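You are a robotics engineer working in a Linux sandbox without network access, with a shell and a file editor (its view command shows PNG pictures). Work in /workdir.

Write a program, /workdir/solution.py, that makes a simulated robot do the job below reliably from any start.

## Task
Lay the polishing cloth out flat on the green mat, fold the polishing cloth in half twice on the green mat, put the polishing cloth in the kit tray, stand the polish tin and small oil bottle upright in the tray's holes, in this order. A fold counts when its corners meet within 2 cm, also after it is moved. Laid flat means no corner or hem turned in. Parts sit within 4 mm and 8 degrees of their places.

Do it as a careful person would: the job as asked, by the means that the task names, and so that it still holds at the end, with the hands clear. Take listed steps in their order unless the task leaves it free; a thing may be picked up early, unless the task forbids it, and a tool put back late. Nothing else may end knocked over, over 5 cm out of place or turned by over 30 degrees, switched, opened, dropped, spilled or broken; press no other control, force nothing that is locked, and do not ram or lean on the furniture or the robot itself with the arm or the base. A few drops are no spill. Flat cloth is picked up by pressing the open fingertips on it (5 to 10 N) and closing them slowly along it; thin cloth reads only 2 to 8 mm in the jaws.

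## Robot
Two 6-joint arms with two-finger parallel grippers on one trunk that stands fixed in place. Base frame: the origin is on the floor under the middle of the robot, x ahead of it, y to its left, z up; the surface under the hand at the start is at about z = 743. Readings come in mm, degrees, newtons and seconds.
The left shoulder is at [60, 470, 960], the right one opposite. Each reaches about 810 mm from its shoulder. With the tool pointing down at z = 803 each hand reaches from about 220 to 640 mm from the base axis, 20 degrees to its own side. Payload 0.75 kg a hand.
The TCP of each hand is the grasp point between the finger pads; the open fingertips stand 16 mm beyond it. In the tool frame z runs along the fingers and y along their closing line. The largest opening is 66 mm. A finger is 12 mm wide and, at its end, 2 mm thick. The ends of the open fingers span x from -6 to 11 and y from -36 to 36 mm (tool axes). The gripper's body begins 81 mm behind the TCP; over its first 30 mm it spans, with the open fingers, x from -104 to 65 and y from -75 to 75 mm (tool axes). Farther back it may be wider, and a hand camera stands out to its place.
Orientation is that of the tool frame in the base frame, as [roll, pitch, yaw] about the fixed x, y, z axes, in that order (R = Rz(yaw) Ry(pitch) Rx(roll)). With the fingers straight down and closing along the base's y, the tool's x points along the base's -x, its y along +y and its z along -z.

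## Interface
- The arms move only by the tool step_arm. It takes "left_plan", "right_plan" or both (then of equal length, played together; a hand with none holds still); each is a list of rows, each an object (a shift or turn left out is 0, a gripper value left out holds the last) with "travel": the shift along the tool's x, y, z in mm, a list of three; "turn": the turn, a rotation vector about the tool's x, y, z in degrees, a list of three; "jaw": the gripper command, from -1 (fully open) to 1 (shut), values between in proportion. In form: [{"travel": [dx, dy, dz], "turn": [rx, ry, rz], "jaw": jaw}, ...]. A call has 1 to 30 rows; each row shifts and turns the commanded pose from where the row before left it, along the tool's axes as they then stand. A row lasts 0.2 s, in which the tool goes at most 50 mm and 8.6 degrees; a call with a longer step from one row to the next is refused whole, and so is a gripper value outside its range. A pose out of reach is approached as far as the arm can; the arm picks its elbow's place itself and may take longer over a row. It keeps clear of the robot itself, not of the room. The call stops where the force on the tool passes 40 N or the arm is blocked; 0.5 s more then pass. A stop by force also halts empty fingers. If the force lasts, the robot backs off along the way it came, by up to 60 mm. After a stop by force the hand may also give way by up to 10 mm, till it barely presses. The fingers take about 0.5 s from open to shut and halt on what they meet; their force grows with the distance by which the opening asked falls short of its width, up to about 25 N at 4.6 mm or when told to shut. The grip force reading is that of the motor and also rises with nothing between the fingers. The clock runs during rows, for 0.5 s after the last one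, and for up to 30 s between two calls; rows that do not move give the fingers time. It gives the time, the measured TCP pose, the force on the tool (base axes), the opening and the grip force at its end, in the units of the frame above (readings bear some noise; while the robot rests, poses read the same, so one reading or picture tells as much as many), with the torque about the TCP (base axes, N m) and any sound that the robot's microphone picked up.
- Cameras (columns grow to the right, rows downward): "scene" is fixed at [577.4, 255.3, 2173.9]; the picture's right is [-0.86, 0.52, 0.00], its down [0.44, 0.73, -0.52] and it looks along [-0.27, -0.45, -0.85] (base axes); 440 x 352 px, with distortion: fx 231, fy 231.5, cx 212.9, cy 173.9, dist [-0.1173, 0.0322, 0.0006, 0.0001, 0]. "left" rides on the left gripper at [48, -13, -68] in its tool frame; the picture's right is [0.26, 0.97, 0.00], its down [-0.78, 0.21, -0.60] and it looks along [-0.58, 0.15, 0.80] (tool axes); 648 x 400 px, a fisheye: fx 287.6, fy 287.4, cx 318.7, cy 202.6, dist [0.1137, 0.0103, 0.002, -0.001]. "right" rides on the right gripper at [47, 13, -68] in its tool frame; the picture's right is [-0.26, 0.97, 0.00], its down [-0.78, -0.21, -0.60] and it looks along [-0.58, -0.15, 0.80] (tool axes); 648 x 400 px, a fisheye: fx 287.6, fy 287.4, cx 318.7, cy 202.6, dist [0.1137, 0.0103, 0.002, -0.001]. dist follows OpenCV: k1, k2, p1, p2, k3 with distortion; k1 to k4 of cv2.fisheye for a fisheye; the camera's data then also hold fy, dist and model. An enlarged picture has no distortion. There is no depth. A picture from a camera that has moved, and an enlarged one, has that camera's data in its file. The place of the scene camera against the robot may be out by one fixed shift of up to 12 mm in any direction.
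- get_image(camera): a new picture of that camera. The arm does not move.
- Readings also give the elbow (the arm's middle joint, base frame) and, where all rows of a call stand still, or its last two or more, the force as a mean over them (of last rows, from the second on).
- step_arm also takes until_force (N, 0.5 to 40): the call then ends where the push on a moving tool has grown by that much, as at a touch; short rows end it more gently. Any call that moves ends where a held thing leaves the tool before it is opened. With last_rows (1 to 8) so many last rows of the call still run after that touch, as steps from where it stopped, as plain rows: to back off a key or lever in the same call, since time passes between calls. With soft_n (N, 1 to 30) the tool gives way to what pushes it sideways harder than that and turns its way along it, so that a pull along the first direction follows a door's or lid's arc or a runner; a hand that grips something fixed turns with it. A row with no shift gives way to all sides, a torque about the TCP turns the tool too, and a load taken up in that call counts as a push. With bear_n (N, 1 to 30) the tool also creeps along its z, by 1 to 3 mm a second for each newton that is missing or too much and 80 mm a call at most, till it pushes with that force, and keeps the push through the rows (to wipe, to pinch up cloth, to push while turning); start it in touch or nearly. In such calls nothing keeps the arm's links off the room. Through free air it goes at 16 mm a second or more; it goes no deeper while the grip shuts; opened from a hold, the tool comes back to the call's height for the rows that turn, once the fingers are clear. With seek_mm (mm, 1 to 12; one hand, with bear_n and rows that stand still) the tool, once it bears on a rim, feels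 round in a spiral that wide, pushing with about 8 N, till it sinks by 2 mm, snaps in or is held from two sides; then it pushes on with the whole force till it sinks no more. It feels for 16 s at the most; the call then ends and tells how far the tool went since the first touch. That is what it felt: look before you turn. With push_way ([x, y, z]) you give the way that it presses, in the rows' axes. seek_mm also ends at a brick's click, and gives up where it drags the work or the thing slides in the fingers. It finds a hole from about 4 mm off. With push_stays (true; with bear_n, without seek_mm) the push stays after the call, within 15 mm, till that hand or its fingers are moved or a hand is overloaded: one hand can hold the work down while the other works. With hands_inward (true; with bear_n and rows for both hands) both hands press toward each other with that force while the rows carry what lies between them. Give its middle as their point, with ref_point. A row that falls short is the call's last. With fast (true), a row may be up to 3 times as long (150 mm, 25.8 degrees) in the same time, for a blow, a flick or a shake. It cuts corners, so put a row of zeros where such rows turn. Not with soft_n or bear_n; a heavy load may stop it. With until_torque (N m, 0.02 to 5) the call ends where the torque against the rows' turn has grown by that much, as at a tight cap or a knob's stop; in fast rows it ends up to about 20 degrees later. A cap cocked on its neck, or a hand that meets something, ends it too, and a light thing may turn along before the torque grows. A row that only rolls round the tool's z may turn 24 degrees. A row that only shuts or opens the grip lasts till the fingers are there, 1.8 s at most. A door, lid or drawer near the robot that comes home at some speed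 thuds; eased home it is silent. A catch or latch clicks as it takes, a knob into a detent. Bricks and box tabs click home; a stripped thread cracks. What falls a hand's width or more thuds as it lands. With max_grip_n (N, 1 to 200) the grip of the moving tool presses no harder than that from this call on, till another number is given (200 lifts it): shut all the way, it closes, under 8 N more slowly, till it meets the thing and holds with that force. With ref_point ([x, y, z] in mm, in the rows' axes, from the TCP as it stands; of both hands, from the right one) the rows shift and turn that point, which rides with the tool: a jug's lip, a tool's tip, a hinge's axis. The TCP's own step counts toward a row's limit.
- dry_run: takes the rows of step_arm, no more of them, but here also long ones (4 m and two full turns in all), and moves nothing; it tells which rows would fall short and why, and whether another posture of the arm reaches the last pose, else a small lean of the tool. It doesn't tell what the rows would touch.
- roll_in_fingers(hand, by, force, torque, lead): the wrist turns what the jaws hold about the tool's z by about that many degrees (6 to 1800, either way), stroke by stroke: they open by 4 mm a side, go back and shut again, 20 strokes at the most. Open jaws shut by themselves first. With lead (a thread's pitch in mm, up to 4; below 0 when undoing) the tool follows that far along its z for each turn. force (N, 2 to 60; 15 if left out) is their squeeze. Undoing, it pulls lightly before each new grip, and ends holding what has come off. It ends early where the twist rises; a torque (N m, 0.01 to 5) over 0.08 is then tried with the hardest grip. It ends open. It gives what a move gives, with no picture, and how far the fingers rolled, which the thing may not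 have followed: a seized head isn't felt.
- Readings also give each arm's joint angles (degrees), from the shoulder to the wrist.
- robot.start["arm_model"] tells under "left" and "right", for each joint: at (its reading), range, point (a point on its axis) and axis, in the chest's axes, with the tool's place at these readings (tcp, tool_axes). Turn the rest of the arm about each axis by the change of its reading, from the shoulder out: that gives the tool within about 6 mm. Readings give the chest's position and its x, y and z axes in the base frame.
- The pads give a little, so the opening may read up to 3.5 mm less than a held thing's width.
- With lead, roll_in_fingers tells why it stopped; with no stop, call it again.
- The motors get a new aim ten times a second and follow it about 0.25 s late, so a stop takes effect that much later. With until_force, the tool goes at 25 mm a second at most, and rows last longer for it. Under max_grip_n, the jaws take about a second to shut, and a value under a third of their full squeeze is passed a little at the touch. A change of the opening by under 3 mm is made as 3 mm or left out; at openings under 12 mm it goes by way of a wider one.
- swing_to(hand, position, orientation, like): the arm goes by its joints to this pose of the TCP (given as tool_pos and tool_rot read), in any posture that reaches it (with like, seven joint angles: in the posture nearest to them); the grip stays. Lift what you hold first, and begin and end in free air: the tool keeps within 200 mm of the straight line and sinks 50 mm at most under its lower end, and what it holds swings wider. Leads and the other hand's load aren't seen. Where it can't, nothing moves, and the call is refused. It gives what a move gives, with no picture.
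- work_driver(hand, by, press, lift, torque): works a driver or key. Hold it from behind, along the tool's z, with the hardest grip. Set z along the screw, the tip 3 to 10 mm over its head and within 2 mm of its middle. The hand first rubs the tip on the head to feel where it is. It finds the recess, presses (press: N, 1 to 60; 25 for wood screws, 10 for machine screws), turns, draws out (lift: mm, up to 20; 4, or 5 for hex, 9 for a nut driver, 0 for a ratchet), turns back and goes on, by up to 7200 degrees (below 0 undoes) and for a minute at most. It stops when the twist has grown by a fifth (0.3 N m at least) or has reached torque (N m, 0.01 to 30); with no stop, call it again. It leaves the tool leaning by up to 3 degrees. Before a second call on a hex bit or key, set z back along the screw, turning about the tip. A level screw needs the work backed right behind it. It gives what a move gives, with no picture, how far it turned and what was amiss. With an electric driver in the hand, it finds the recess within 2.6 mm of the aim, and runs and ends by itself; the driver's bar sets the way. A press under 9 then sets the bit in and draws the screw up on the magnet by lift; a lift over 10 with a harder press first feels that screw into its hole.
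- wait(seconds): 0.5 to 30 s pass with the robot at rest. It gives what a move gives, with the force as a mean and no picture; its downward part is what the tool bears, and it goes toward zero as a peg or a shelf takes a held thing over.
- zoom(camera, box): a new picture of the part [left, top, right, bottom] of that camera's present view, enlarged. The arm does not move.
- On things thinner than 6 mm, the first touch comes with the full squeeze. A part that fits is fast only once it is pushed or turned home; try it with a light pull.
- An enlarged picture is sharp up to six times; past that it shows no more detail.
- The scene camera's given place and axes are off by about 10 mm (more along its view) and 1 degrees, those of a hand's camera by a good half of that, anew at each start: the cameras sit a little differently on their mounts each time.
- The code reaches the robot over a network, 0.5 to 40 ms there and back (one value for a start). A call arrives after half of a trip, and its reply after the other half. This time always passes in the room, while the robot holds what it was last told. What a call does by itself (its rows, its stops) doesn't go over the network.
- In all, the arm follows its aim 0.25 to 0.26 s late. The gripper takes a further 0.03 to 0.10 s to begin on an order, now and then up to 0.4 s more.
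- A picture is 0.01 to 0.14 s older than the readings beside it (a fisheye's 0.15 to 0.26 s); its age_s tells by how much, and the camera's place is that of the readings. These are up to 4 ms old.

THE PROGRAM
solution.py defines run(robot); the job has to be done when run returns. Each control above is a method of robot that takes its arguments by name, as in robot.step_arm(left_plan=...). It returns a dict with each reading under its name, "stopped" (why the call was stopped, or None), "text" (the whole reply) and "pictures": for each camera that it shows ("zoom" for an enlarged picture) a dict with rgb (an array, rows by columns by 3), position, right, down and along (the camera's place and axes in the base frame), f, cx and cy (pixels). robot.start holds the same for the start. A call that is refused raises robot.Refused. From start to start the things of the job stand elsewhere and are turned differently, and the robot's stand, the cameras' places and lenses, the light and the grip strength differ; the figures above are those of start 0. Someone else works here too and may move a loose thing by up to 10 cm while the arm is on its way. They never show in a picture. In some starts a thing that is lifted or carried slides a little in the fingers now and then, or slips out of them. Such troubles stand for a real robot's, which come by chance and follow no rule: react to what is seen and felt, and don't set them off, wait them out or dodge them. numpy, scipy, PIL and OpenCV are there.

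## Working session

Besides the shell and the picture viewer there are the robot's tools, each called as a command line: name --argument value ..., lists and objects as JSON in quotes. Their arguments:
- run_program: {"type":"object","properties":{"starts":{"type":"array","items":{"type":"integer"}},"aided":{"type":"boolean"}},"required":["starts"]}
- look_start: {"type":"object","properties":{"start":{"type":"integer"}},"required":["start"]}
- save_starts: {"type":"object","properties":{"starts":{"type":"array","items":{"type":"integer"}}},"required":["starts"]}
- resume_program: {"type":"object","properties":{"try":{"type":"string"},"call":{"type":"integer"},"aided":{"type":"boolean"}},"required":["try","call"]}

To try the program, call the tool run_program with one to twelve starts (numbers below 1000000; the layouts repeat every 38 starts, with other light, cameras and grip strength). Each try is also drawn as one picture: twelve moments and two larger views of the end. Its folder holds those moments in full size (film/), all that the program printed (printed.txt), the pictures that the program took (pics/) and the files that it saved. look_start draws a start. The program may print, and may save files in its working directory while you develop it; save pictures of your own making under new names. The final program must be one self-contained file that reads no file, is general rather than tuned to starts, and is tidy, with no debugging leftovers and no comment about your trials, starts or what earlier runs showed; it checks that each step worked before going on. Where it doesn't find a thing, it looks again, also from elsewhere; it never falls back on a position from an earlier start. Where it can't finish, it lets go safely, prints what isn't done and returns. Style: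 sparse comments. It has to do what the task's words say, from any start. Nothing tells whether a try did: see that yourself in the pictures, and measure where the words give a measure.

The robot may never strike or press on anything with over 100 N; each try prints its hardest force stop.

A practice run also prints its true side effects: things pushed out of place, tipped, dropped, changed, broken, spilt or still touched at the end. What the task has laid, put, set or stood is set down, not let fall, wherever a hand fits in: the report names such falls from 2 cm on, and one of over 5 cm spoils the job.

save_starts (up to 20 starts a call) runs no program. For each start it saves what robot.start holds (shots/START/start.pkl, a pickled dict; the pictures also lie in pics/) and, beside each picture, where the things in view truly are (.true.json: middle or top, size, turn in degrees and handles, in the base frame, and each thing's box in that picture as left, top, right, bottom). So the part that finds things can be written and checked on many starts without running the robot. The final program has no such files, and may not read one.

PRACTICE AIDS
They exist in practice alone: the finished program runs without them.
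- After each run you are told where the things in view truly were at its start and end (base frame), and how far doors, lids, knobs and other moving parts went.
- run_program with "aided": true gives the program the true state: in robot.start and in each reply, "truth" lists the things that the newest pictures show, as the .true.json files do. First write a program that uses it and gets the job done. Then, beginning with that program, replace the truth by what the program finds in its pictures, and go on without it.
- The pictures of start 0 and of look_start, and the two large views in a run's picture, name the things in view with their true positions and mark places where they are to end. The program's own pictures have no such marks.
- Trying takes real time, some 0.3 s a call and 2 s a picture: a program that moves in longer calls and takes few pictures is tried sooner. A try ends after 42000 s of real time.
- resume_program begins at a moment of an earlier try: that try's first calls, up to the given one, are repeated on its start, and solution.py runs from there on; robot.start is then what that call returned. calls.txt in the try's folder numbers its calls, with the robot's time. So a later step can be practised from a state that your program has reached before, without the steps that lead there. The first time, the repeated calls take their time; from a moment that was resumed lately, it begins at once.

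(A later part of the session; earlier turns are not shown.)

```bash
cd /workdir; cat src/d_rig.py
```

```text
# ---------------------------------------------------------------- moving and looking

class Rig:
    """Both arms and their cameras."""

    PLATE_EDGE = np.array([182.0, 0.0, 835.0])
    LEANS = np.moveaxis(np.mgrid[-90:91:6.0, -90:91:6.0], 0, -1)

    def __init__(self, robot):
        self.robot = robot
        self.arms = {hand: Arm(hand, robot.start) for hand in HANDS}
        self.lenses = {hand: Lens(robot.start["pictures"][hand]) for hand in HANDS}
        self.calibration = Calibration(self.arms)
        self.casts = {}
        self.things = {}
        self.at_rest = True

    @property
    def front(self):
        """The spot before the robot where both hands work best."""
        return (self.arms["left"].root + self.arms["right"].root) / 2 + [370, 0]

    def nearer(self, point):
        return min(HANDS, key=lambda hand: norm(self.arms[hand].root - point[:2]))

    @contextlib.contextmanager
    def touching(self, name):
        """Lets the hands come close to this thing for a while."""
        thing = self.things.pop(name)
        try:
            yield
        finally:
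            self.things[name] = thing

    def send(self, joints, gaps=None, **options):
        """Plays rows of joint commands; tells whether the robot stopped short of their end."""
        paths = {hand: np.vstack([self.arms[hand].command, rows]) for hand, rows in joints.items()}
        parts = np.ceil(leg_lengths({hand: self.arms[hand].tool(path) for hand, path in paths.items()}, 48, 8.2))
        marks = np.concatenate([[0], *(row + np.arange(1, count + 1) / count for row, count in enumerate(parts))])
        plans = {}
        for hand, path in paths.items():
            tools = self.arms[hand].tool(np.transpose([np.interp(marks, np.arange(len(path)), q) for q in path.T]))
            plans[hand] = [{"travel": step[:3, 3].round(6).tolist(), "turn": vec_rot(step[:3, :3]).round(6).tolist()}
                           for step in np.linalg.inv(tools[:-1]) @ tools[1:]]
            if gaps and hand in gaps:
                openings = np.atleast_1d(gaps[hand])
                for row, gap in zip(plans[hand], np.interp(marks[1:] - 1, np.arange(len(openings)), openings)):
                    row["jaw"] = float(1 - 2 * gap / FULL_GAP)
            self.arms[hand].command = path[-1]
        for first in range(0, len(marks) - 1, 30):
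            reply = self.read(self.robot.step_arm(
                **{hand + "_plan": plan[first:first + 30] for hand, plan in plans.items()}, **options))
            if reply["stopped"] or "out of reach" in reply["text"]:
                self.anchor(joints)
                return True
        return False

    def read(self, reply, at_rest=False):
        self.at_rest = at_rest
        for arm in self.arms.values():
            arm.read(reply)
        return reply

    def pause(self, seconds):
        self.read(self.robot.wait(seconds=seconds), at_rest=True)

    def anchor(self, hands):
        """Holds the hands where they are, by a command that does not build on the ones before."""
        for hand in hands:
            arm = self.arms[hand]
            arm.goal, arm.lead = arm.joints.copy(), np.zeros(6)
            arm.command = arm.aim(arm.goal, 0)
            tool = arm.tool(arm.command)
            angles = Rotation.from_matrix(tool[:3, :3]).as_euler("xyz", degrees=True)
            try:
                self.read(self.robot.swing_to(hand=hand, position=tool[:3, 3].tolist(),
                                              orientation=angles.tolist(), like=arm.posture))
            except self.robot.Refused:
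                arm.command = arm.joints.copy()

    def follow(self, joints, gaps=None, press=0.0):
        """Follows joint paths; gaps and press may change from row to row."""
        return self.send({hand: [self.arms[hand].aim(*row) for row in zip(path, np.broadcast_to(press, len(path)))]
                          for hand, path in joints.items()}, gaps)

    def jaws(self, hands, gaps, press=0.0):
        """Takes the jaws through these gaps, with the hands standing still."""
        return self.follow({hand: [self.arms[hand].goal] * len(gaps) for hand in hands}, dict.fromkeys(hands, gaps), press)

    def room(self, hand, joints):
        """Clearance of an arm from the bench, the robot's own plate and the things about."""
        arm = self.arms[hand]
        balls = arm.balls(joints)
        plate = apply(arm.base, self.PLATE_EDGE)
        gaps = [balls[..., 2:, 2] - arm.RADII[2:], norm(np.maximum((balls - plate)[..., ::2], 0)) - arm.RADII]
        for centre, half, top in self.things.values():
            outside = np.concatenate([np.abs(balls[..., :2] - centre) - half, balls[..., 2:] - top], -1)
            gaps.append(norm(np.maximum(outside, 0)) - arm.RADII)
        return np.concatenate(gaps, -1).min(-1)

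    def apart(self, joints):
        """Clearance between the arms; one that is not named stands still."""
        left, right = (arm.balls(joints.get(hand, arm.goal)) for hand, arm in self.arms.items())
        gaps = norm(left[..., :, None, :] - right[..., None, :, :]) - Arm.RADII - Arm.RADII[:, None]
        return gaps.min((-1, -2))

    def feasible(self, poses, slack=0.0):
        """Which of the hands' poses are within reach and clear of everything."""
        joints = {hand: self.arms[hand].solve(T) for hand, T in poses.items()}
        ok = self.apart(joints) > 10 - 5 * slack
        for hand, T in poses.items():
            ok = ok & (self.arms[hand].margin(T) > -slack) & (self.room(hand, joints[hand]) > 6 - 3 * slack)
        return ok

    def clear_above(self, hand, poses):
        """Which poses the hand can go straight down to, with the other one at rest."""
        away = {OTHER[hand]: self.arms[OTHER[hand]].home}
        return np.all([self.feasible({hand: shifted(poses, z * UP), **away}) for z in (-2, 65)], 0)

    def move(self, ways, speed=150.0, gaps=None, rest=0, ease=False, close=False):
        """Moves the hands together along straight lines through their lists of poses.

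        A close move is a short one that is meant to come near things."""
        ways = {hand: [self.arms[hand].target, *np.reshape(way, (-1, 4, 4))] for hand, way in ways.items()}
        times = np.r_[0, np.cumsum(leg_lengths(ways, 0.2 * speed, 6))]
        count = int(np.ceil(times[-1])) + 3 * ease
        pace = np.minimum(np.minimum(np.arange(count), np.arange(count)[::-1]) + 1, 4 if ease else 1)
        ticks = np.r_[np.cumsum(pace) / pace.sum(), np.ones(rest)] * times[-1]
        poses = {hand: along(way, np.interp(ticks, times, np.arange(len(times)))) for hand, way in ways.items()}
        if not close and not self.feasible({hand: T[min(2, count - 1):] for hand, T in poses.items()}, slack=3).all():
            raise Failure("a move was out of reach or in the way of something")
        return self.follow({hand: self.arms[hand].solve(T) for hand, T in poses.items()}, gaps)

    def settle(self, hand, pose, tolerance):
        """Comes down to a pose aslant, so that the joints' friction repeats, till the hand is there."""
        arm = self.arms[hand]
        for _ in range(4):
            self.move({hand: [shifted(pose, at(6 * heading(arm.outward(pose[:3, 3]) + 90), 14)), pose]}, 45, close=True)
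            self.trim([hand])
            if norm((arm.pose - pose)[:2, 3]) < tolerance:
                return

    def seek(self, hand):
        """Lets the robot feel for a hole with what the hand holds."""
        self.send({hand: [self.arms[hand].command] * 3}, bear_n=6, seek_mm=5)
        self.anchor([hand])

    def strains(self, hand, ideal, partner=None):
        """Costs of a grid of leans from an ideal pose, and the grid's two axes.

        With the other hand's fingertips at partner, leaning about the line to it is cheap."""
        arm, point = self.arms[hand], ideal[:3, 3]
        line = heading(arm.outward(point)) if partner is None else (partner - point)[:2]
        axes = unit([at(line, 0), at(perp(line), 0)])
        poses = frame(point, rot_vec(self.LEANS.reshape(-1, 2) @ axes) @ ideal[:3, :3])
        joints = arm.solve(poses)
        if partner is None:
            spare = self.apart({hand: joints}) - 20
        else:
            spare = norm(line) / 2 - 7 - ((arm.balls(joints) - point) @ axes[0] + arm.RADII)[:, :len(arm.BALLS)].max(1)
        short = np.maximum([4 - arm.margin(poses, roll=False), 6 - self.room(hand, joints) / 2, -spare / 2], 0).sum(0)
        costs = norm(self.LEANS / [70, 70 if partner is None else 40]) ** 2
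        return costs + 0.3 * short.reshape(costs.shape) ** 2, axes

    def leaning(self, hand, ideals, partners):
        """Poses near the ideal ones that lean smoothly, and no more than reach and room need."""
        costs, axes = zip(*(self.strains(hand, T, partner) for T, partner in zip(ideals, partners)))
        size = len(self.LEANS)
        totals = [(norm(self.LEANS) / 16) ** 2 + costs[0]]
        steps = -(norm(self.LEANS[size // 2 - 2:size // 2 + 3, size // 2 - 2:size // 2 + 3]) / 16) ** 2
        for cost in costs[1:]:
            totals.append(ndimage.grey_erosion(totals[-1], structure=steps, mode="nearest") + cost)
        leans = []
        for total in totals[::-1]:
            step = (norm(self.LEANS - leans[-1]) / 16) ** 2 if leans else 0
            leans.append(self.LEANS.reshape(-1, 2)[np.argmin(total + step)])
        leans = ndimage.gaussian_filter1d(leans[::-1], 0.7, axis=0, mode="nearest")
        poses = frame(ideals[:, :3, 3], rot_vec(np.einsum("ni,nij->nj", leans, axes)) @ ideals[:, :3, :3])
        return self.arms[hand].within_limits(poses)

    def steer(self, ways):
        """Close-set poses along lists of ideal poses, leant to stay within reach."""
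        ways = {hand: [self.arms[hand].target, *np.reshape(way, (-1, 4, 4))] for hand, way in ways.items()}
        counts = np.ceil(leg_lengths(ways, 22, 8))
        marks = np.concatenate([leg + np.arange(1, count + 1) / count for leg, count in enumerate(counts)])
        ideals = {hand: along(way, marks) for hand, way in ways.items()}
        return {hand: self.leaning(hand, T, ideals[OTHER[hand]][:, :3, 3] if len(ways) == 2 else [None] * len(T))
                for hand, T in ideals.items()}

    def route(self, stages):
        """Joint paths through these stages, or None if they come too near something."""
        here = {hand: arm.goal for hand, arm in self.arms.items()}
        legs = []
        for stage in stages:
            count = 1
            for hand, end in stage.items():
                tools = self.arms[hand].chain(np.linspace(here[hand], end, 21))
                steps = np.linalg.inv(tools[:-1]) @ tools[1:]
                count = max(count, norm(steps[:, :3, 3]).max() / 1.9, norm(vec_rot(steps[:, :3, :3])).max() / 0.31)
            ticks = np.cumsum(np.r_[0, np.ones(int(count + 0.4)), 0.5, 0.15])[:, None]
            legs.append({hand: q + (stage.get(hand, q) - q) * ticks / ticks[-1] for hand, q in here.items()})
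            here.update(stage)
        moving = {hand for stage in stages for hand in stage}
        joints = {hand: np.vstack([legs[0][hand][:1], *(leg[hand][1:] for leg in legs)]) for hand in moving}
        checks = [(self.apart(joints), 25)]
        for hand, path in joints.items():
            checks += [(self.room(hand, path), 25), (self.arms[hand].place(path)[:, 2, 3], 100)]
        if any(gaps.min() < min(wanted, gaps[0] - 5, gaps[-1] - 5) for gaps, wanted in checks):
            return None
        return {hand: path[1:] for hand, path in joints.items()}

    def swing(self, poses, gaps=None, spare=1):
        """Moves the hands through free air by their joints, by a detour if need be."""
        ends = {hand: self.arms[hand].solve(pose) for hand, pose in poses.items()}
        homes = {hand: self.arms[hand].solve(self.arms[hand].home) for hand in poses}
        singly = [{hand: end} for hand, end in ends.items()]
        plans = [[ends], singly, singly[::-1]]
        for share in (0.15, 0.3, 0.6, 1.0):
            plans.append([{hand: share * homes[hand] + (1 - share) * (self.arms[hand].goal + end) / 2
                           for hand, end in ends.items()}, ends])
        for order in itertools.permutations(poses):
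            backs = [{hand: np.r_[self.arms[hand].goal[0], homes[hand][1:5], self.arms[hand].goal[5]]} for hand in order]
            fronts = {hand: np.r_[end[0], homes[hand][1:5], end[5]] for hand, end in ends.items()}
            plans.append([*backs, fronts, *singly])
        for detours in np.random.default_rng(0).normal([0, -15, 10, 0, 0, 0], [12, 10, 20, 10, 10, 30], (80, 2, 6)):
            plans.append([{hand: np.clip(end + detour, self.arms[hand].low, self.arms[hand].high)
                           for (hand, end), detour in zip(ends.items(), detours)}, ends])
        for stages in plans:
            joints = self.route(stages)
            if joints:
                if not self.follow(joints, gaps):
                    return self.trim(joints, 0.5)
                if spare:
                    return self.swing(poses, gaps, spare - 1)
                raise Failure("an arm was stopped on its way")
        raise Failure("no clear way for the arms")

    def withdraw(self, hands=HANDS):
        """Raises the hands and takes them to their places of rest."""
        low = {hand: self.arms[hand] for hand in hands if self.arms[hand].target[2, 3] < 60}
        if low:
            self.move(self.steer({hand: shifted(arm.target, UP * (70 - arm.target[2, 3])) for hand, arm in low.items()}), close=True)
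        away = {hand: self.arms[hand].home for hand in hands if not np.allclose(self.arms[hand].target, self.arms[hand].home, atol=1)}
        if away:
            self.swing(away)

    def trim(self, hands, share=1.0):
        """After a move in free air, makes up for what the hands fell short by."""
        for hand in hands:
            arm = self.arms[hand]
            arm.bias = np.clip(arm.bias + share * (arm.goal - arm.joints), -1.5, 1.5)

    def look(self, hand, learn=True):
        """A picture from a hand; where the mat is in it, the calibration learns from it."""
        arm = self.arms[hand]
        if not self.at_rest:
            self.pause(0.5)
        picture = self.robot.get_image(camera=hand)["pictures"][hand]
        view = View(picture, arm.pose @ arm.eye, self.casts.get(hand))
        known = len(self.calibration.shots[hand])
        found = learn and fit_grid(view, *((15, 5) if known < 4 else (4, 1)))
        if not found:
            return view
        pose, covariance = found
        self.casts[hand] = view.cast
        shifts = fit_cells(view, pose, 300 if known < 1 else 60)
        strays = norm(shifts + pose[:2, 3] - view.pose[:2, 3])
        if len(shifts) == 1 and known < 4 or len(shifts) and known >= 3 and strays.min() < 7:
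            view.pose = shifted(pose, at(shifts[np.argmin(strays)], 0))
            self.calibration.add(hand, view.pose, covariance)
            self.calibration.fit()
        return view

    def zoom(self, hand, view, points):
        """An enlarged picture of the part of a view, just taken, that holds these points."""
        pixels = view.project(points)
        low, high = np.maximum(pixels.min(0), 0), np.minimum(pixels.max(0), view.lens.size)
        if (high - low).min() < 10:
            return view
        picture = self.robot.zoom(camera=hand, box=[int(x) for x in (*low, *high)])["pictures"]["zoom"]
        return View(picture, view.pose, view.cast)

    def viewpoint(self, hand, point, distance, yaw, slant, row=85):
        """Hand pose that shows the point in this picture row, looking along yaw at this slant."""
        arm, lens = self.arms[hand], self.lenses[hand]
        ray = arm.eye[:3, :3] @ lens.rays([lens.centre[0], row])
        right = unit(arm.eye[:3, 0] - ray * (ray @ arm.eye[:3, 0]))
        sight = hand_pose(point, yaw, slant)[..., :3, :3]
        R = sight @ np.array([np.cross(right, ray), right, ray])
        return frame(point - distance * sight[..., 2] - R @ arm.eye[:3, 3], R)

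    def hidden(self, hand, poses, points, joints):
        """For each pose, the share of the points that its camera misses, with the other arm at joints."""
        arm, other, lens = self.arms[hand], self.arms[OTHER[hand]], self.lenses[hand]
        points = np.vstack([points, 0.4 * (points + np.roll(points, 1, 0)) + 0.2 * points.mean(0)])
        eyes = (poses @ arm.eye)[:, None, :3, 3]
        sights = unit(points - eyes)
        rays = sights @ poses[:, :3, :3]
        outside = (np.abs(lens.pixels(rays @ arm.eye[:3, :3]) - lens.size / 2) > lens.size / 2 - 6).any(-1)
        jaws = arm.eye[:3, 3] + rays * ((np.sign(rays[..., 1:2]) * 32 - arm.eye[1, 3]) / rays[..., 1:2])
        fingers = (jaws[..., 2] < 3) & (np.abs(jaws[..., 0]) < 12 - 0.25 * jaws[..., 2])
        plate = apply(arm.base, self.PLATE_EDGE) - eyes
        ledge = sights[..., 0] * plate[..., 2] / sights[..., 2] < plate[..., 0]
        limbs = (norm(np.cross(other.balls(joints) - eyes[:, :, None], sights[:, :, None])) < other.RADII).any(-1)
        return (outside | fingers | ledge | limbs).mean(1)

    def lookout(self, hand, points, turn=0.0, partner=None):
        """A near and steep pose from which the hand sees the points, with the other hand at partner."""
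        arm, other = self.arms[hand], self.arms[OTHER[hand]]
        centre = (points.min(0) + points.max(0)) / 2
        turns, slants, distances = (a.ravel() for a in np.mgrid[-45:46:15, 16:65:6, 220:561:40])
        poses = np.vstack([self.viewpoint(hand, centre, distances[:, None], arm.outward(centre) + turn + turns, slants, row)
                           for row in (90, 115, 140)])
        cost = np.tile(slants + 0.3 * np.abs(turns) + distances / 10, 3)
        partner = other.target if partner is None else partner
        joints = {hand: arm.solve(poses), other.hand: other.solve(partner)}
        ok = (arm.margin(poses) > 1) & (self.room(hand, joints[hand]) > 25) & (self.apart(joints) > 35)
        if not ok.any():
            return None
        return poses[ok][np.argmin(cost[ok] + 250 * self.hidden(hand, poses[ok], points, joints[other.hand]))]

    def inspect(self, hand, points, turn=0.0):
        """Takes a hand to where it sees the points; returns an enlarged view of them, or None."""
        pose = self.lookout(hand, points, turn)
        if pose is None:
            return None
        self.swing({hand: pose}, {hand: FULL_GAP})
        return self.zoom(hand, self.look(hand), np.vstack([ring_of(p, 20, z) for p in points for z in (0, 60)]))

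    def calibrate(self):
        """Looks at the mat from a spread of postures."""
        # x and y of the point looked at, distance, turn from the arm's direction, slant
        stations = [(0, 60, 450, 0, 22), (-40, 120, 380, 50, 15), (40, 130, 380, -45, 20),
                    (-120, 170, 260, 85, 15), (60, 180, 260, 0, 35), (-130, 170, 240, -70, 15),
                    (-140, 170, 230, 0, -12), (-60, 100, 420, 20, 10), (0, 150, 330, -20, 30),
                    (-100, 150, 300, 40, 25), (-80, 140, 300, -50, 5)]
        for x, y, distance, turn, slant in stations:
            poses = {}
            for hand, arm in self.arms.items():
                point = np.array([x, SIDE[hand] * y, 0.0])
                options = self.viewpoint(hand, point, distance, arm.outward(point) + SIDE[hand] * turn,
                                         slant + np.arange(0, 30, 5))
                options = options[(arm.margin(options) > 0) & (self.room(hand, arm.solve(options)) > 15)]
                if len(options) and len(self.calibration.shots[hand]) < 7:
                    poses[hand] = options[0]
            if len(poses) == 2 and not self.feasible(poses):
                hand = min(HANDS, key=lambda h: -len(self.calibration.shots[h]))
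                poses[hand] = self.arms[hand].home
            if poses and self.feasible(poses):
                self.swing(poses, dict.fromkeys(poses, FULL_GAP))
                for hand in poses:
                    self.look(hand)
        if min(len(shots) for shots in self.calibration.shots.values()) < 4:
            raise Failure("the green mat was not found")
```

```bash
cd /workdir; cat src/e_clothsight.py; cat dev/hook.py; cat dev/e20.py; cat build.sh exp.sh
```

```text
# ---------------------------------------------------------------- seeing the cloth

class ClothMap:
    """A view laid onto the mat's plane at 1 mm a pixel, with the cloth and its hem marked."""

    HALF = 360
    LEVEL = 2.0

    def __init__(self, view, centre=(0, 0)):
        self.view = view
        self.origin = np.round(centre[:2]) - self.HALF
        places = np.moveaxis(np.mgrid[:2 * self.HALF, :2 * self.HALF], 0, -1) + self.origin
        pixels = view.project(np.dstack([places, np.full(places.shape[:2], self.LEVEL)])).astype(np.float32)
        layers = np.dstack([view.over_red, view.over_blue, view.light]).astype(np.float32)
        self.over_red, self.over_blue, self.light = cv2.split(cv2.remap(layers, pixels, None, cv2.INTER_LINEAR))
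        warm = (self.over_blue - self.over_red > 0.72) & (self.over_red < 0.1) & (self.light > 2.9)
        yellow = warm & (self.over_blue > 0.85) & (self.over_red > -0.35)
        wood = grow(shrink((self.over_blue + 0.8 * self.over_red < 0.43) & (self.over_red < -0.05), 3), 3)
        labels, count = ndimage.label(warm & ~wood & grow(yellow, 9))
        votes = np.bincount(labels[yellow], minlength=count + 1)
        self.cloth = (votes > max(150, 0.02 * votes.max()))[labels]
        self.bare = ~self.cloth & (self.light > 2.9) & ((self.over_red > 0.3) | (self.light > 4.3))
        self.area = self.cloth.sum()
        redness = -self.over_red / np.maximum(self.over_blue - self.over_red, 0.5)
        self.redness = redness - (np.median(redness[self.cloth]) if self.area else 0)
        self.hem = np.clip((self.redness - 0.05) / 0.12, 0, 1) * grow(self.cloth, 1)

    def sample(self, layer, points):
        index = np.moveaxis(np.asarray(points) - self.origin, -1, 0)
        return ndimage.map_coordinates(np.asarray(layer, np.float32), index, order=1)

    def points(self):
        return np.argwhere(self.cloth) + self.origin

    def outline(self):
        """The outline at 1 mm steps, anticlockwise, with its inward normals."""
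        contours, _ = cv2.findContours(self.cloth.astype(np.uint8), cv2.RETR_EXTERNAL, cv2.CHAIN_APPROX_NONE)
        ring = max(contours, key=cv2.contourArea)[:, 0, ::-1].astype(np.float32)
        ring = ring if cv2.contourArea(ring, True) > 0 else ring[::-1]
        ring = ndimage.gaussian_filter1d(ring, 1.2, axis=0, mode="wrap")
        run = np.r_[0, np.cumsum(norm(np.diff(ring, axis=0)))]
        ring = np.stack([np.interp(np.arange(run[-1]), run, c) for c in ring.T], 1) + self.origin
        return ring, perp(unit(np.roll(ring, -4, 0) - np.roll(ring, 4, 0)))

    def edges(self):
        """The points of the outline that have bare ground beside them, with their inward normals."""
        if self.area < 500:
            return np.zeros((2, 0, 2))
        ring, normals = self.outline()
        free = self.sample(self.bare, ring - 5 * normals) > 0.5
        return ring[free], normals[free]

    def border(self, point, inward, reach):
        """How far inward of a point the edge runs that faces this way near it; or None."""
        ring, normals = self.edges()
        depths = (ring - point) @ inward
        near = (np.abs((ring - point) @ perp(inward)) < 14) & (np.abs(depths) < reach) & (normals @ inward > 0.75)
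        return np.median(depths[near]) if near.sum() > 8 else None

    def corner(self, guess, ways, reach):
        """The corner near a guess whose hems run along these two ways; or None."""
        for span in (reach + 20, 24):
            offsets = [self.border(guess + span * other, way, reach) for way, other in (ways, ways[::-1])]
            if None in offsets:
                return None
            guess = guess + np.dot(offsets, ways)
        return guess


def fit_end(sheets, middle, onward, width):
    """The middle and the outward way of the cloth's lying end, found from rough ones."""
    ring, normals = (np.vstack(parts) for parts in zip(*(sheet.edges() for sheet in sheets)))
    run = np.arange(8, 60, 4)
    edges = [(cKDTree(ring[normals @ inward > 0.8]), np.stack(np.broadcast_arrays(*points), 1)) for side in (-1, 1)
             for inward, points in ((-onward, (0, side * (width / 2 - 1.4 * run))), (-side * perp(onward), (-run, side * width / 2)))]

    def score(ends, step):
        axes = np.stack([heading(ends[:, 2]), heading(ends[:, 2] + 90)], 1)
        misses = np.hstack([tree.query(ends[:, None, :2] + points @ axes)[0] for tree, points in edges])
        return np.exp(-(misses / (step + 4)) ** 2).mean(1)

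    end, quality = climb(score, np.r_[middle, bearing(onward)], [1, 1, 60 / width], [16, 8, 4, 2, 1, 0.5])
    if quality < 0.25:
        raise Failure("the cloth's other end was not seen")
    return end[:2], heading(end[2])


class Spots:
    """Places along a map's outline, graded by how likely a pinch there takes one hem alone."""

    PITCH = 4

    def __init__(self, sheet, other):
        self.sheet = sheet
        self.openness = min(sheet.area, other.area) / CLOTH ** 2
        ring, inward = sheet.outline()
        depths = np.arange(1, 5)[:, None, None]

        def nearby(values, size=13):
            return ndimage.uniform_filter1d(values.astype(float), size, mode="wrap")

        def angle(near, far):
            ahead, behind = (np.roll(ring, far * s, 0) - np.roll(ring, near * s, 0) for s in (-1, 1))
            return (bearing(behind) - bearing(ahead)) % 360

        hem = sheet.sample(sheet.hem, ring + depths * inward).max(0)
        bare = sheet.sample(sheet.bare, ring - (2 * depths + 4) * inward).mean(0)
        creases = np.clip(np.hypot(*np.gradient(blur(sheet.light, 1.0))) / 0.06 - 0.5, 0, 1)
        flaws = sheet.sample(np.where(sheet.cloth, np.maximum(sheet.hem, creases), 1),
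                             ring + np.arange(8, 24, 2)[:, None, None] * inward).mean(0)
        raised = cKDTree(other.outline()[0]).query(ring)[0]
        grade = nearby(hem) * nearby(bare) * np.exp(-3 * nearby(flaws) - ((angle(0, 12) - 178) / 50) ** 2)
        grade *= (0.25 + 0.75 * np.exp(-(nearby(raised) / 5) ** 2)) * (1 - nearby(other.sample(other.bare, ring + 5 * inward)))
        corner = nearby(hem, 41) * np.exp(-((angle(4, 18) - 88) / 30) ** 2)
        notch = np.clip((angle(2, 14) - 200) / 70, 0, 0.85)
        self.points, self.inward, self.hem, self.grade, self.corner, self.notch = (
            a[::self.PITCH] for a in (ring, inward, nearby(hem, 5), grade, corner, notch))

    def hold(self, index, sense):
        """A spot and the way inward; or the corner just behind it, and also the way along the hem."""
        point, inward = self.points[index], self.inward[index]
        ways = np.array([inward, -sense * perp(inward)])
        behind = self.corner.take(index - sense * np.arange(13), mode="wrap")
        beside = self.grade.take(index - sense * (np.argmax(behind) - 7), mode="wrap")
        cornered = behind.max() > 0.4 and beside > 0.5 * self.grade[index]
        corner = self.sheet.corner(point - np.argmax(behind) * self.PITCH * ways[1], ways, 10) if cornered else None
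        return (point, ways[:1]) if corner is None else (corner, ways)

    def runs(self):
        """Pairs of spots that may share a hem: their indices, their distance along it, and their worth."""
        count = len(self.points)
        first = np.arange(count)[:, None]
        steps = np.arange(min(count // 2, 380 // self.PITCH))
        last = (first + steps) % count
        hem = np.cumsum(self.hem[last], 1) / (steps + 1)
        breaks = np.roll(np.maximum.accumulate(np.maximum(self.corner, self.notch)[last] * (steps > 2), 1), 2, 1)
        length = np.broadcast_to(steps * self.PITCH, last.shape)
        worth = np.interp(length, [90, 200, 245, 270, 310, 380], [0, 0.6, 0.8, 1, 1, 0.6])
        worth *= np.abs(hem) ** 1.5 * (1 - breaks) * np.sqrt(np.abs(self.grade[first] * self.grade[last]))
        worth *= np.minimum(norm(self.points[last] - self.points[first]) / (length + 1), 1) ** (14 * max(self.openness - 0.27, 0))
        return np.broadcast_to(first, last.shape).ravel(), last.ravel(), length.ravel(), worth.ravel()


class Patch:
    """The cloth as a four-sided patch, from maps that share their origin."""

    def __init__(self, sheets):
        whole = copy.copy(sheets[0])
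        whole.cloth = np.any([sheet.cloth for sheet in sheets], 0)
        whole.cloth &= ~np.any([shrink(sheet.bare, 1) for sheet in sheets], 0)
        whole.hem = np.max([sheet.hem for sheet in sheets], 0)
        ring, inward = whole.outline()
        box = cv2.boxPoints(cv2.minAreaRect(ring.astype(np.float32)))
        self.corners = box[np.argsort(bearing(box - box.mean(0)))].astype(float)
        for _ in range(2):
            nearest = np.argmin(self.depths(ring), 1)
            if np.bincount(nearest, minlength=4).min() > 20:
                lines = np.array([cv2.fitLine(ring[nearest == side].astype(np.float32), cv2.DIST_L1, 0, 0.01, 0.01)[:, 0]
                                  for side in range(4)], float)
                lines = np.c_[perp(lines[:, :2]), -(perp(lines[:, :2]) * lines[:, 2:]).sum(1)]
                meets = np.cross(np.roll(lines, 1, 0), lines)
                if np.abs(meets[:, 2]).min() > 0.7:
                    self.corners = meets[:, :2] / meets[:, 2:]
        self.sheets = sheets
        self.ring = ring
        self.centre = self.corners.mean(0)
        self.middles = (np.roll(self.corners, -1, 0) + self.corners) / 2
        self.middles += np.diag(self.depths(ring[cKDTree(ring).query(self.middles)[1]]))[:, None] * self.inward
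        self.sides = norm(np.roll(self.corners, -1, 0) - self.corners)
        self.area = whole.cloth.sum()
        self.blunt = cKDTree(ring).query(self.corners)[0]
        self.ragged = np.abs(self.depths(ring).min(1)).max()
        hem = whole.sample(whole.hem, ring + np.arange(0, 6)[:, None, None] * inward).max(0) > 0.4
        self.hemmed = np.bincount(nearest, hem, 4) / (np.bincount(nearest, minlength=4) + 1e-9)
        strays = np.sort(self.depths(np.argwhere(whole.cloth & (whole.hem > 0.7)) + whole.origin).min(1))
        self.stray = strays[-15] if len(strays) > 15 else 0.0

    @property
    def inward(self):
        return perp(unit(np.roll(self.corners, -1, 0) - self.corners))

    def depths(self, points):
        """How far inside each of the sides the points lie."""
        return ((points[:, None] - self.corners) * self.inward).sum(-1)

    @property
    def unevenness(self):
        """Below 1 if the cloth lies open with no corner or hem turned in."""
        return max((CLOTH - self.sides.min()) / 14, self.blunt.max() / 11, self.ragged / 14,
                   (1 - self.hemmed.min()) / 0.12, self.stray / 13)

# ======== development hooks (never part of the final program)
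import pickle, time, os, sys, traceback
np.set_printoptions(precision=1,suppress=True,linewidth=200)
class Spy:
    def __init__(s,robot):
        s.r=robot; s.start=robot.start; s.Refused=robot.Refused; s.last=dict(robot.start); s.n=0; s.f=open('log.txt','w'); s.t0=time.time(); s.rig=None; s.mat=None
        os.makedirs('v',exist_ok=True); s.note_truth(robot.start)
    def note_truth(s,r):
        for t in r.get('truth',[]):
            if t['name']=='green mat': s.mat=np.array(t['top'])
            if t['name']=='kit tray' and 'top' in t and s.mat is None: s.mat=np.array(t['top'])+[79,385,-2]
    def __getattr__(s,name):
        def f(**k):
            try: r=getattr(s.r,name)(**k)
            except s.Refused as e: s.log('STOP refused',name,e); raise
            s.n+=1; s.last.update(r); s.note_truth(r)
            if name in('get_image','zoom'): s.pic=list(r['pictures'].values())[0]
            if r.get('stopped'): s.log('STOP',name,r['stopped'][:60])
            if 'out of reach' in r.get('text',''): s.log('STOP short',r['text'].split('out of reach')[1][30:130])
            return r
        return f
    def log(s,*a): print('[%d t%.0f r%.0f]'%(s.n,s.last.get('clock',0),time.time()-s.t0),*a,file=s.f,flush=True)
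    def truth(s,name='polishing cloth',key='own_corners'):
        for t in s.last.get('truth',[]):
            if t['name']==name and key in t:
                v=np.array(t[key]); return v-s.mat if v.ndim and v.shape[-1]==3 and key!='size' else v
SPY=None
def log(*a): SPY.log(*a)
def _dump(kind,hand,view):
    p={k:v for k,v in SPY.pic.items() if k!='rgb'}
    cv2.imwrite('v/%04d_%s.png'%(SPY.n,hand),view.rgb[...,::-1])
    pickle.dump(dict(p=p,pose=view.pose,cast=view.cast,hand=hand,kind=kind,truth=SPY.last.get('truth'),mat=SPY.mat,arms={h:(a.pose,a.gap,a.eye) for h,a in SPY.rig.arms.items()},stack=[f.name for f in traceback.extract_stack()[-7:-2]]),open('v/%04d_%s.pkl'%(SPY.n,hand),'wb'))
_look,_zoom=Rig.look,Rig.zoom
def look_(self,hand,*a,**k):
    arm=self.arms[hand]; before=arm.pose@arm.eye; n=len(self.calibration.shots[hand]); tip=np.linalg.inv(arm.eye)
    v=_look(self,hand,*a,**k); _dump('look',hand,v)
    d=((v.pose-before)@tip)[:3,3]
    if VERB or norm(d)>3 and n>6: log('look',hand,'learnt' if len(self.calibration.shots[hand])>n else 'NOT learnt',d)
    return v
def zoom_(self,hand,*a,**k):
    v=_zoom(self,hand,*a,**k); _dump('zoom',hand,v); return v
Rig.look,Rig.zoom=look_,zoom_
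VERB=False
def checkpoint(rig,tag,**extra):
    d={k:v for k,v in rig.__dict__.items() if k!='robot'}
    pickle.dump((d,SPY.n,SPY.mat,SPY.start,extra),open('ck_%d.pkl'%SPY.n,'wb')); log('CHECKPOINT',tag)
def begin(robot,ck=None):
    global SPY
    SPY=Spy(robot)
    if ck is None: rig=Rig(SPY); extra={}
    else:
        d,SPY.n,SPY.mat,SPY.start,extra=_Un(open('/workdir/runs/'+ck,'rb')).load()
        rig=Rig.__new__(Rig); rig.__dict__.update(d); rig.robot=SPY
        for a in rig.arms.values():
            if not hasattr(a,'posture'): a.posture=list(robot.start.get(a.hand+'_joint angles',SPY.start[a.hand+'_joint angles']))
            if not hasattr(a,'low'): a.low=np.maximum(a.limits[:,0]+4,[-120,-30,32,-100,14,-168]); a.high=np.minimum(a.limits[:,1]-2,[120,70,165,100,124,168])
            if not hasattr(a,'bias'): a.bias=np.zeros(6); a.command=a.command-a.SAG*a.burden(a.goal); a.lead=np.sign(a.lead)
    SPY.rig=rig; SPY.extra=extra
    return rig
class _Un(pickle.Unpickler):
    def find_class(s,m,n): return globals()[n] if n in globals() and isinstance(globals()[n],type) and not m.startswith(('numpy','scipy')) else super().find_class(m,n)
import types as _t
_m=_t.ModuleType('devmod'); sys.modules['devmod']=_m
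for _k,_v in list(globals().items()):
    if isinstance(_v,type) and _v.__module__==Rig.__module__ and _v is not Rig: _v.__module__='devmod'; setattr(_m,_k,_v)
Rig.__module__='devmod'; _m.Rig=Rig
def snap(tag='',c=(0,0,60),half=(270,270,80)):
    """scene zoom for my own eyes"""
    p=SPY.start['pictures']['scene']; T=SPY.rig.arms['left'].base@camera_frame(p)
    u=Lens(p).pixels(apply(np.linalg.inv(T),np.array(c)+np.array(list(itertools.product((-1,1),repeat=3)))*half))
    m=u.mean(0); u=m+(u-m)*.72
    r=SPY.zoom(camera='scene',box=[int(x) for x in (*np.maximum(u.min(0),0),*np.minimum(u.max(0),[440,352]))])
    os.makedirs('s',exist_ok=True); cv2.imwrite('s/%04d_%s.png'%(SPY.n,tag),r['pictures']['zoom']['rgb'][...,::-1])
    t=SPY.truth()
    log('snap',tag,None if t is None else t.astype(int).tolist(),SPY.truth(key='lies_open'),'gaps',[a.gap for a in SPY.rig.arms.values()])
def true_things(rig):
    for t in SPY.start.get('truth',[]):
        if 'foot_top_z' in t and t['name'] in('polish tin','small oil bottle'): rig.things[t['name']]=((np.array(t['centre'])-SPY.mat)[:2],np.array(t['size'][:2])/2,t['foot_top_z'][1]-743)
    rig.things['tray']=(np.array([-40,-385.]),np.array([143,104.]),27)
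def guarded(f):
    def run(robot):
        try: f(robot)
        except Exception as e:
            log(traceback.format_exc()); print('EXC',repr(e)[:200])
    return run
def traced(cls,name,fmt=None):
    f=getattr(cls,name)
    def g(self,*a,**k):
        r=f(self,*a,**k); log('fold' if name[:4]=='fold' else name,fmt(self,r,*a) if fmt else r); return r
    setattr(cls,name,g)
def gaps_(): return [a.gap for a in SPY.rig.arms.values()]
def yt(T): return T[:3,3].astype(int).tolist(),int(bearing(-T[:2,0])),int(np.degrees(np.arccos(-T[2,2])))
traced(ClothWork,'pinch',lambda s,r,P,*a:(r,gaps_(),[(h[0],*yt(T)) for h,T in P.items()],'W'+''.join(str(len(w)) for w in a[1].values())))
traced(ClothWork,'lay_out',lambda s,r,*a:(r,int(a[-1]),int(s.bar[4]),gaps_()))
traced(ClothWork,'trail')
traced(Rig,'jaws',lambda s,r,H,*a:[(h[0],(s.arms[h].pose-s.arms[h].target)[:3,3],s.arms[h].force.round(),s.arms[h].gap,SPY.last[h+'_grip_force']) for h in H])
def ps(P): return 'u%.2f'%P.unevenness,P.sides.round(),'b',P.blunt.round(),'r%.0f s%.0f a%.2f'%(P.ragged,P.stray,P.area/CLOTH**2),(P.hemmed*100).round()
_send=Rig.send
def send_(self,joints,*a,**k):
    r=_send(self,joints,*a,**k)
    with open('send.pkl','ab') as f:
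        for h in joints:
            m=self.arms[h]; pickle.dump(dict(n=SPY.n,h=h,cmd=m.command,q=m.joints,goal=m.goal,lead=m.lead,F=m.force,gap=m.gap,T=m.target,P=m.pose,stop=r,rows=np.array(joints[h]),by=[x.name for x in traceback.extract_stack()[-7:-1]]),f)
    return r
Rig.send=send_
_pi=Patch.__init__
def pi_(s,*a,**k): _pi(s,*a,**k); t=SPY.truth(); s.sheets[0].view.rgb.shape[:2]!=(400,648) and log('patch',*ps(s),None if t is None else t.astype(int).tolist(),SPY.truth(key='lies_open'))
Patch.__init__=pi_
_rel=ClothWork.release
def rel_(s,hands,*a,**k):
    if SNAP:
        for h in hands: s.rig.look(h,False)
    return _rel(s,hands,*a,**k)
ClothWork.release=rel_; SNAP=True
_feas=Rig.feasible
def feas_(s,poses,slack=0.0):
    ok=_feas(s,poses,slack)
    if slack and not np.all(ok):
        J={h:s.arms[h].solve(T) for h,T in poses.items()}; i=np.argmin(ok)
        log('INFEASIBLE rows',np.flatnonzero(~ok),'of',len(ok),'apart %.0f'%s.apart(J).min(),[(h,T[i,:3,3],J[h][i],'m%.0f r%.0f'%(s.arms[h].margin(T).min(),s.room(h,J[h]).min())) for h,T in poses.items()])
    return ok
Rig.feasible=feas_
_cl=climb; QS=[0]
def climb(*a): r=_cl(*a); QS.append(round(float(r[1]),2)); return r
def tf(part):
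    t=SPY.truth(part.name,'centre'); return None if t is None else (t-[0,0,part.height/2],SPY.truth(part.name,'tilt'))
traced(Part,'find',lambda s,r,*a:(s.name,r,QS[-1],tf(s)))
_ft=fit_tray
def fit_tray(*a): r=_ft(*a); log('tray',r[0][:2,3],'%.1f q%.2f'%(bearing(r[0][:2,0]),r[1])); return r
traced(Rig,'settle',lambda s,r,h,T,*a:(s.arms[h].pose-T)[:3,3])
traced(Rig,'seek',lambda s,r,h:(s.arms[h].pose[:3,3],SPY.last['text'][:300]))
for _n in('grasp','carry','set_down','insert'): traced(KitWork,_n,lambda s,r,h,*a:(h,r,s.arms[h].gap,s.arms[h].pose[:3,3],s.arms[h].force))
traced(KitWork,'seated')
[traced(ClothWork,n,lambda s,r,*a:bool(r)) for n in('fold_over','fold_hanging')]; traced(ClothWork,'find_edge',lambda s,r,h,g,w:(h,r-g)); traced(ClothWork,'pack',lambda s,r,*a:r)
traced(ClothWork,'unpack')
import glob
def run_no(): return max(int(os.path.basename(d)[:3]) for d in glob.glob('/workdir/runs/[0-9]*') if os.path.exists(d+'/film.png'))+1
def peek(rig,hand,point,yaw,slant,dist=200,half=45):
    arm=rig.arms[hand]; point=at(point,3)
    for dy in (0,10,-10,20,-20,30,-30):
        for row in (90,60,120):
            T=rig.viewpoint(hand,point,dist,yaw+dy,slant,row)
            if rig.feasible({hand:T}) and T[2,3]>28:
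                rig.swing({hand:T},{hand:FULL_GAP}); return rig.zoom(hand,rig.look(hand),np.vstack([ring_of(point,half,z) for z in(0,15)]))
    log('nopeek',yaw,slant)
_pause=Rig.pause
def pause_(s,t):
    _pause(s,t)
    if t==1.0 and 'truth' in SPY.start:
        SPY.get_image(camera='scene'); C=SPY.truth(); l,r=(a.pose[:3,3] for a in s.arms.values()); b=unit((l-r)[:2])
        if C is not None: C=C-(l+r)/2; log('hang',np.c_[C[:,:2]@-perp(b),C[:,:2]@b,C[:,2]].round().astype(int).tolist(),'dz %.0f'%(l-r)[2],gaps_())
Rig.pause=pause_
_fe=fit_end
def fit_end(S,m,o,w):
    r=_fe(S,m,o,w); T=SPY.truth()
    if T is not None: T=T[np.argsort(T[:,2])[:2]]; log('fit_end',r[0]-m,'true',T[:,:2].mean(0)-r[0],'%.1f'%(wrap(2*(bearing(T[0]-T[1])+90-bearing(r[1])))/2))
    return r
@guarded
def run(robot):
    global SNAP
    SNAP=False
    rig=begin(robot); rig.calibrate(); true_things(rig); W=ClothWork(rig); W.TRIES=7; K=KitWork(rig); K.tray=frame([-40,-385,0])
    P=W.spread(); checkpoint(rig,'flat',P=P); SNAP=True
    if not W.attempt(W.fold_over,P): return
    P=W.survey(); checkpoint(rig,'strip',P=P)
    if not W.attempt(W.fold_hanging,P): return
    P=W.survey(); m=W.side; c=P.corners[np.argmax(P.corners@[1,m])]-[8,8*m]; h=HANDS[int(m<0)]; rig.withdraw([OTHER[h]])
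    peek(rig,h,c,-70*m,25,220); peek(rig,h,c,-85*m,58); rig.withdraw()
    K.locate_tray(); checkpoint(rig,'packet',P=P,tray=K.tray)
    if P.area<.3*CLOTH**2 and W.attempt(W.pack,P,K.tray):
        well=apply(K.tray,WELL); P=Patch([ClothMap(rig.inspect('right',box_of(well,WELL_HALF)),well)]); checkpoint(rig,'packed',P=P,tray=K.tray)
#!/bin/bash
# joins the parts into dev/full.py
cd /workdir
python3 - <<'P'
import glob
open('dev/full.py','w').write('\n\n'.join(open(f).read() for f in sorted(glob.glob('src/*.py'))))
P
python3 -m py_compile dev/full.py
#!/bin/bash
# exp.sh file: solution.py = parts + hooks + experiment
cd /workdir; ./build.sh && cat dev/full.py dev/hook.py $1 > solution.py && python3 -m py_compile solution.py
```

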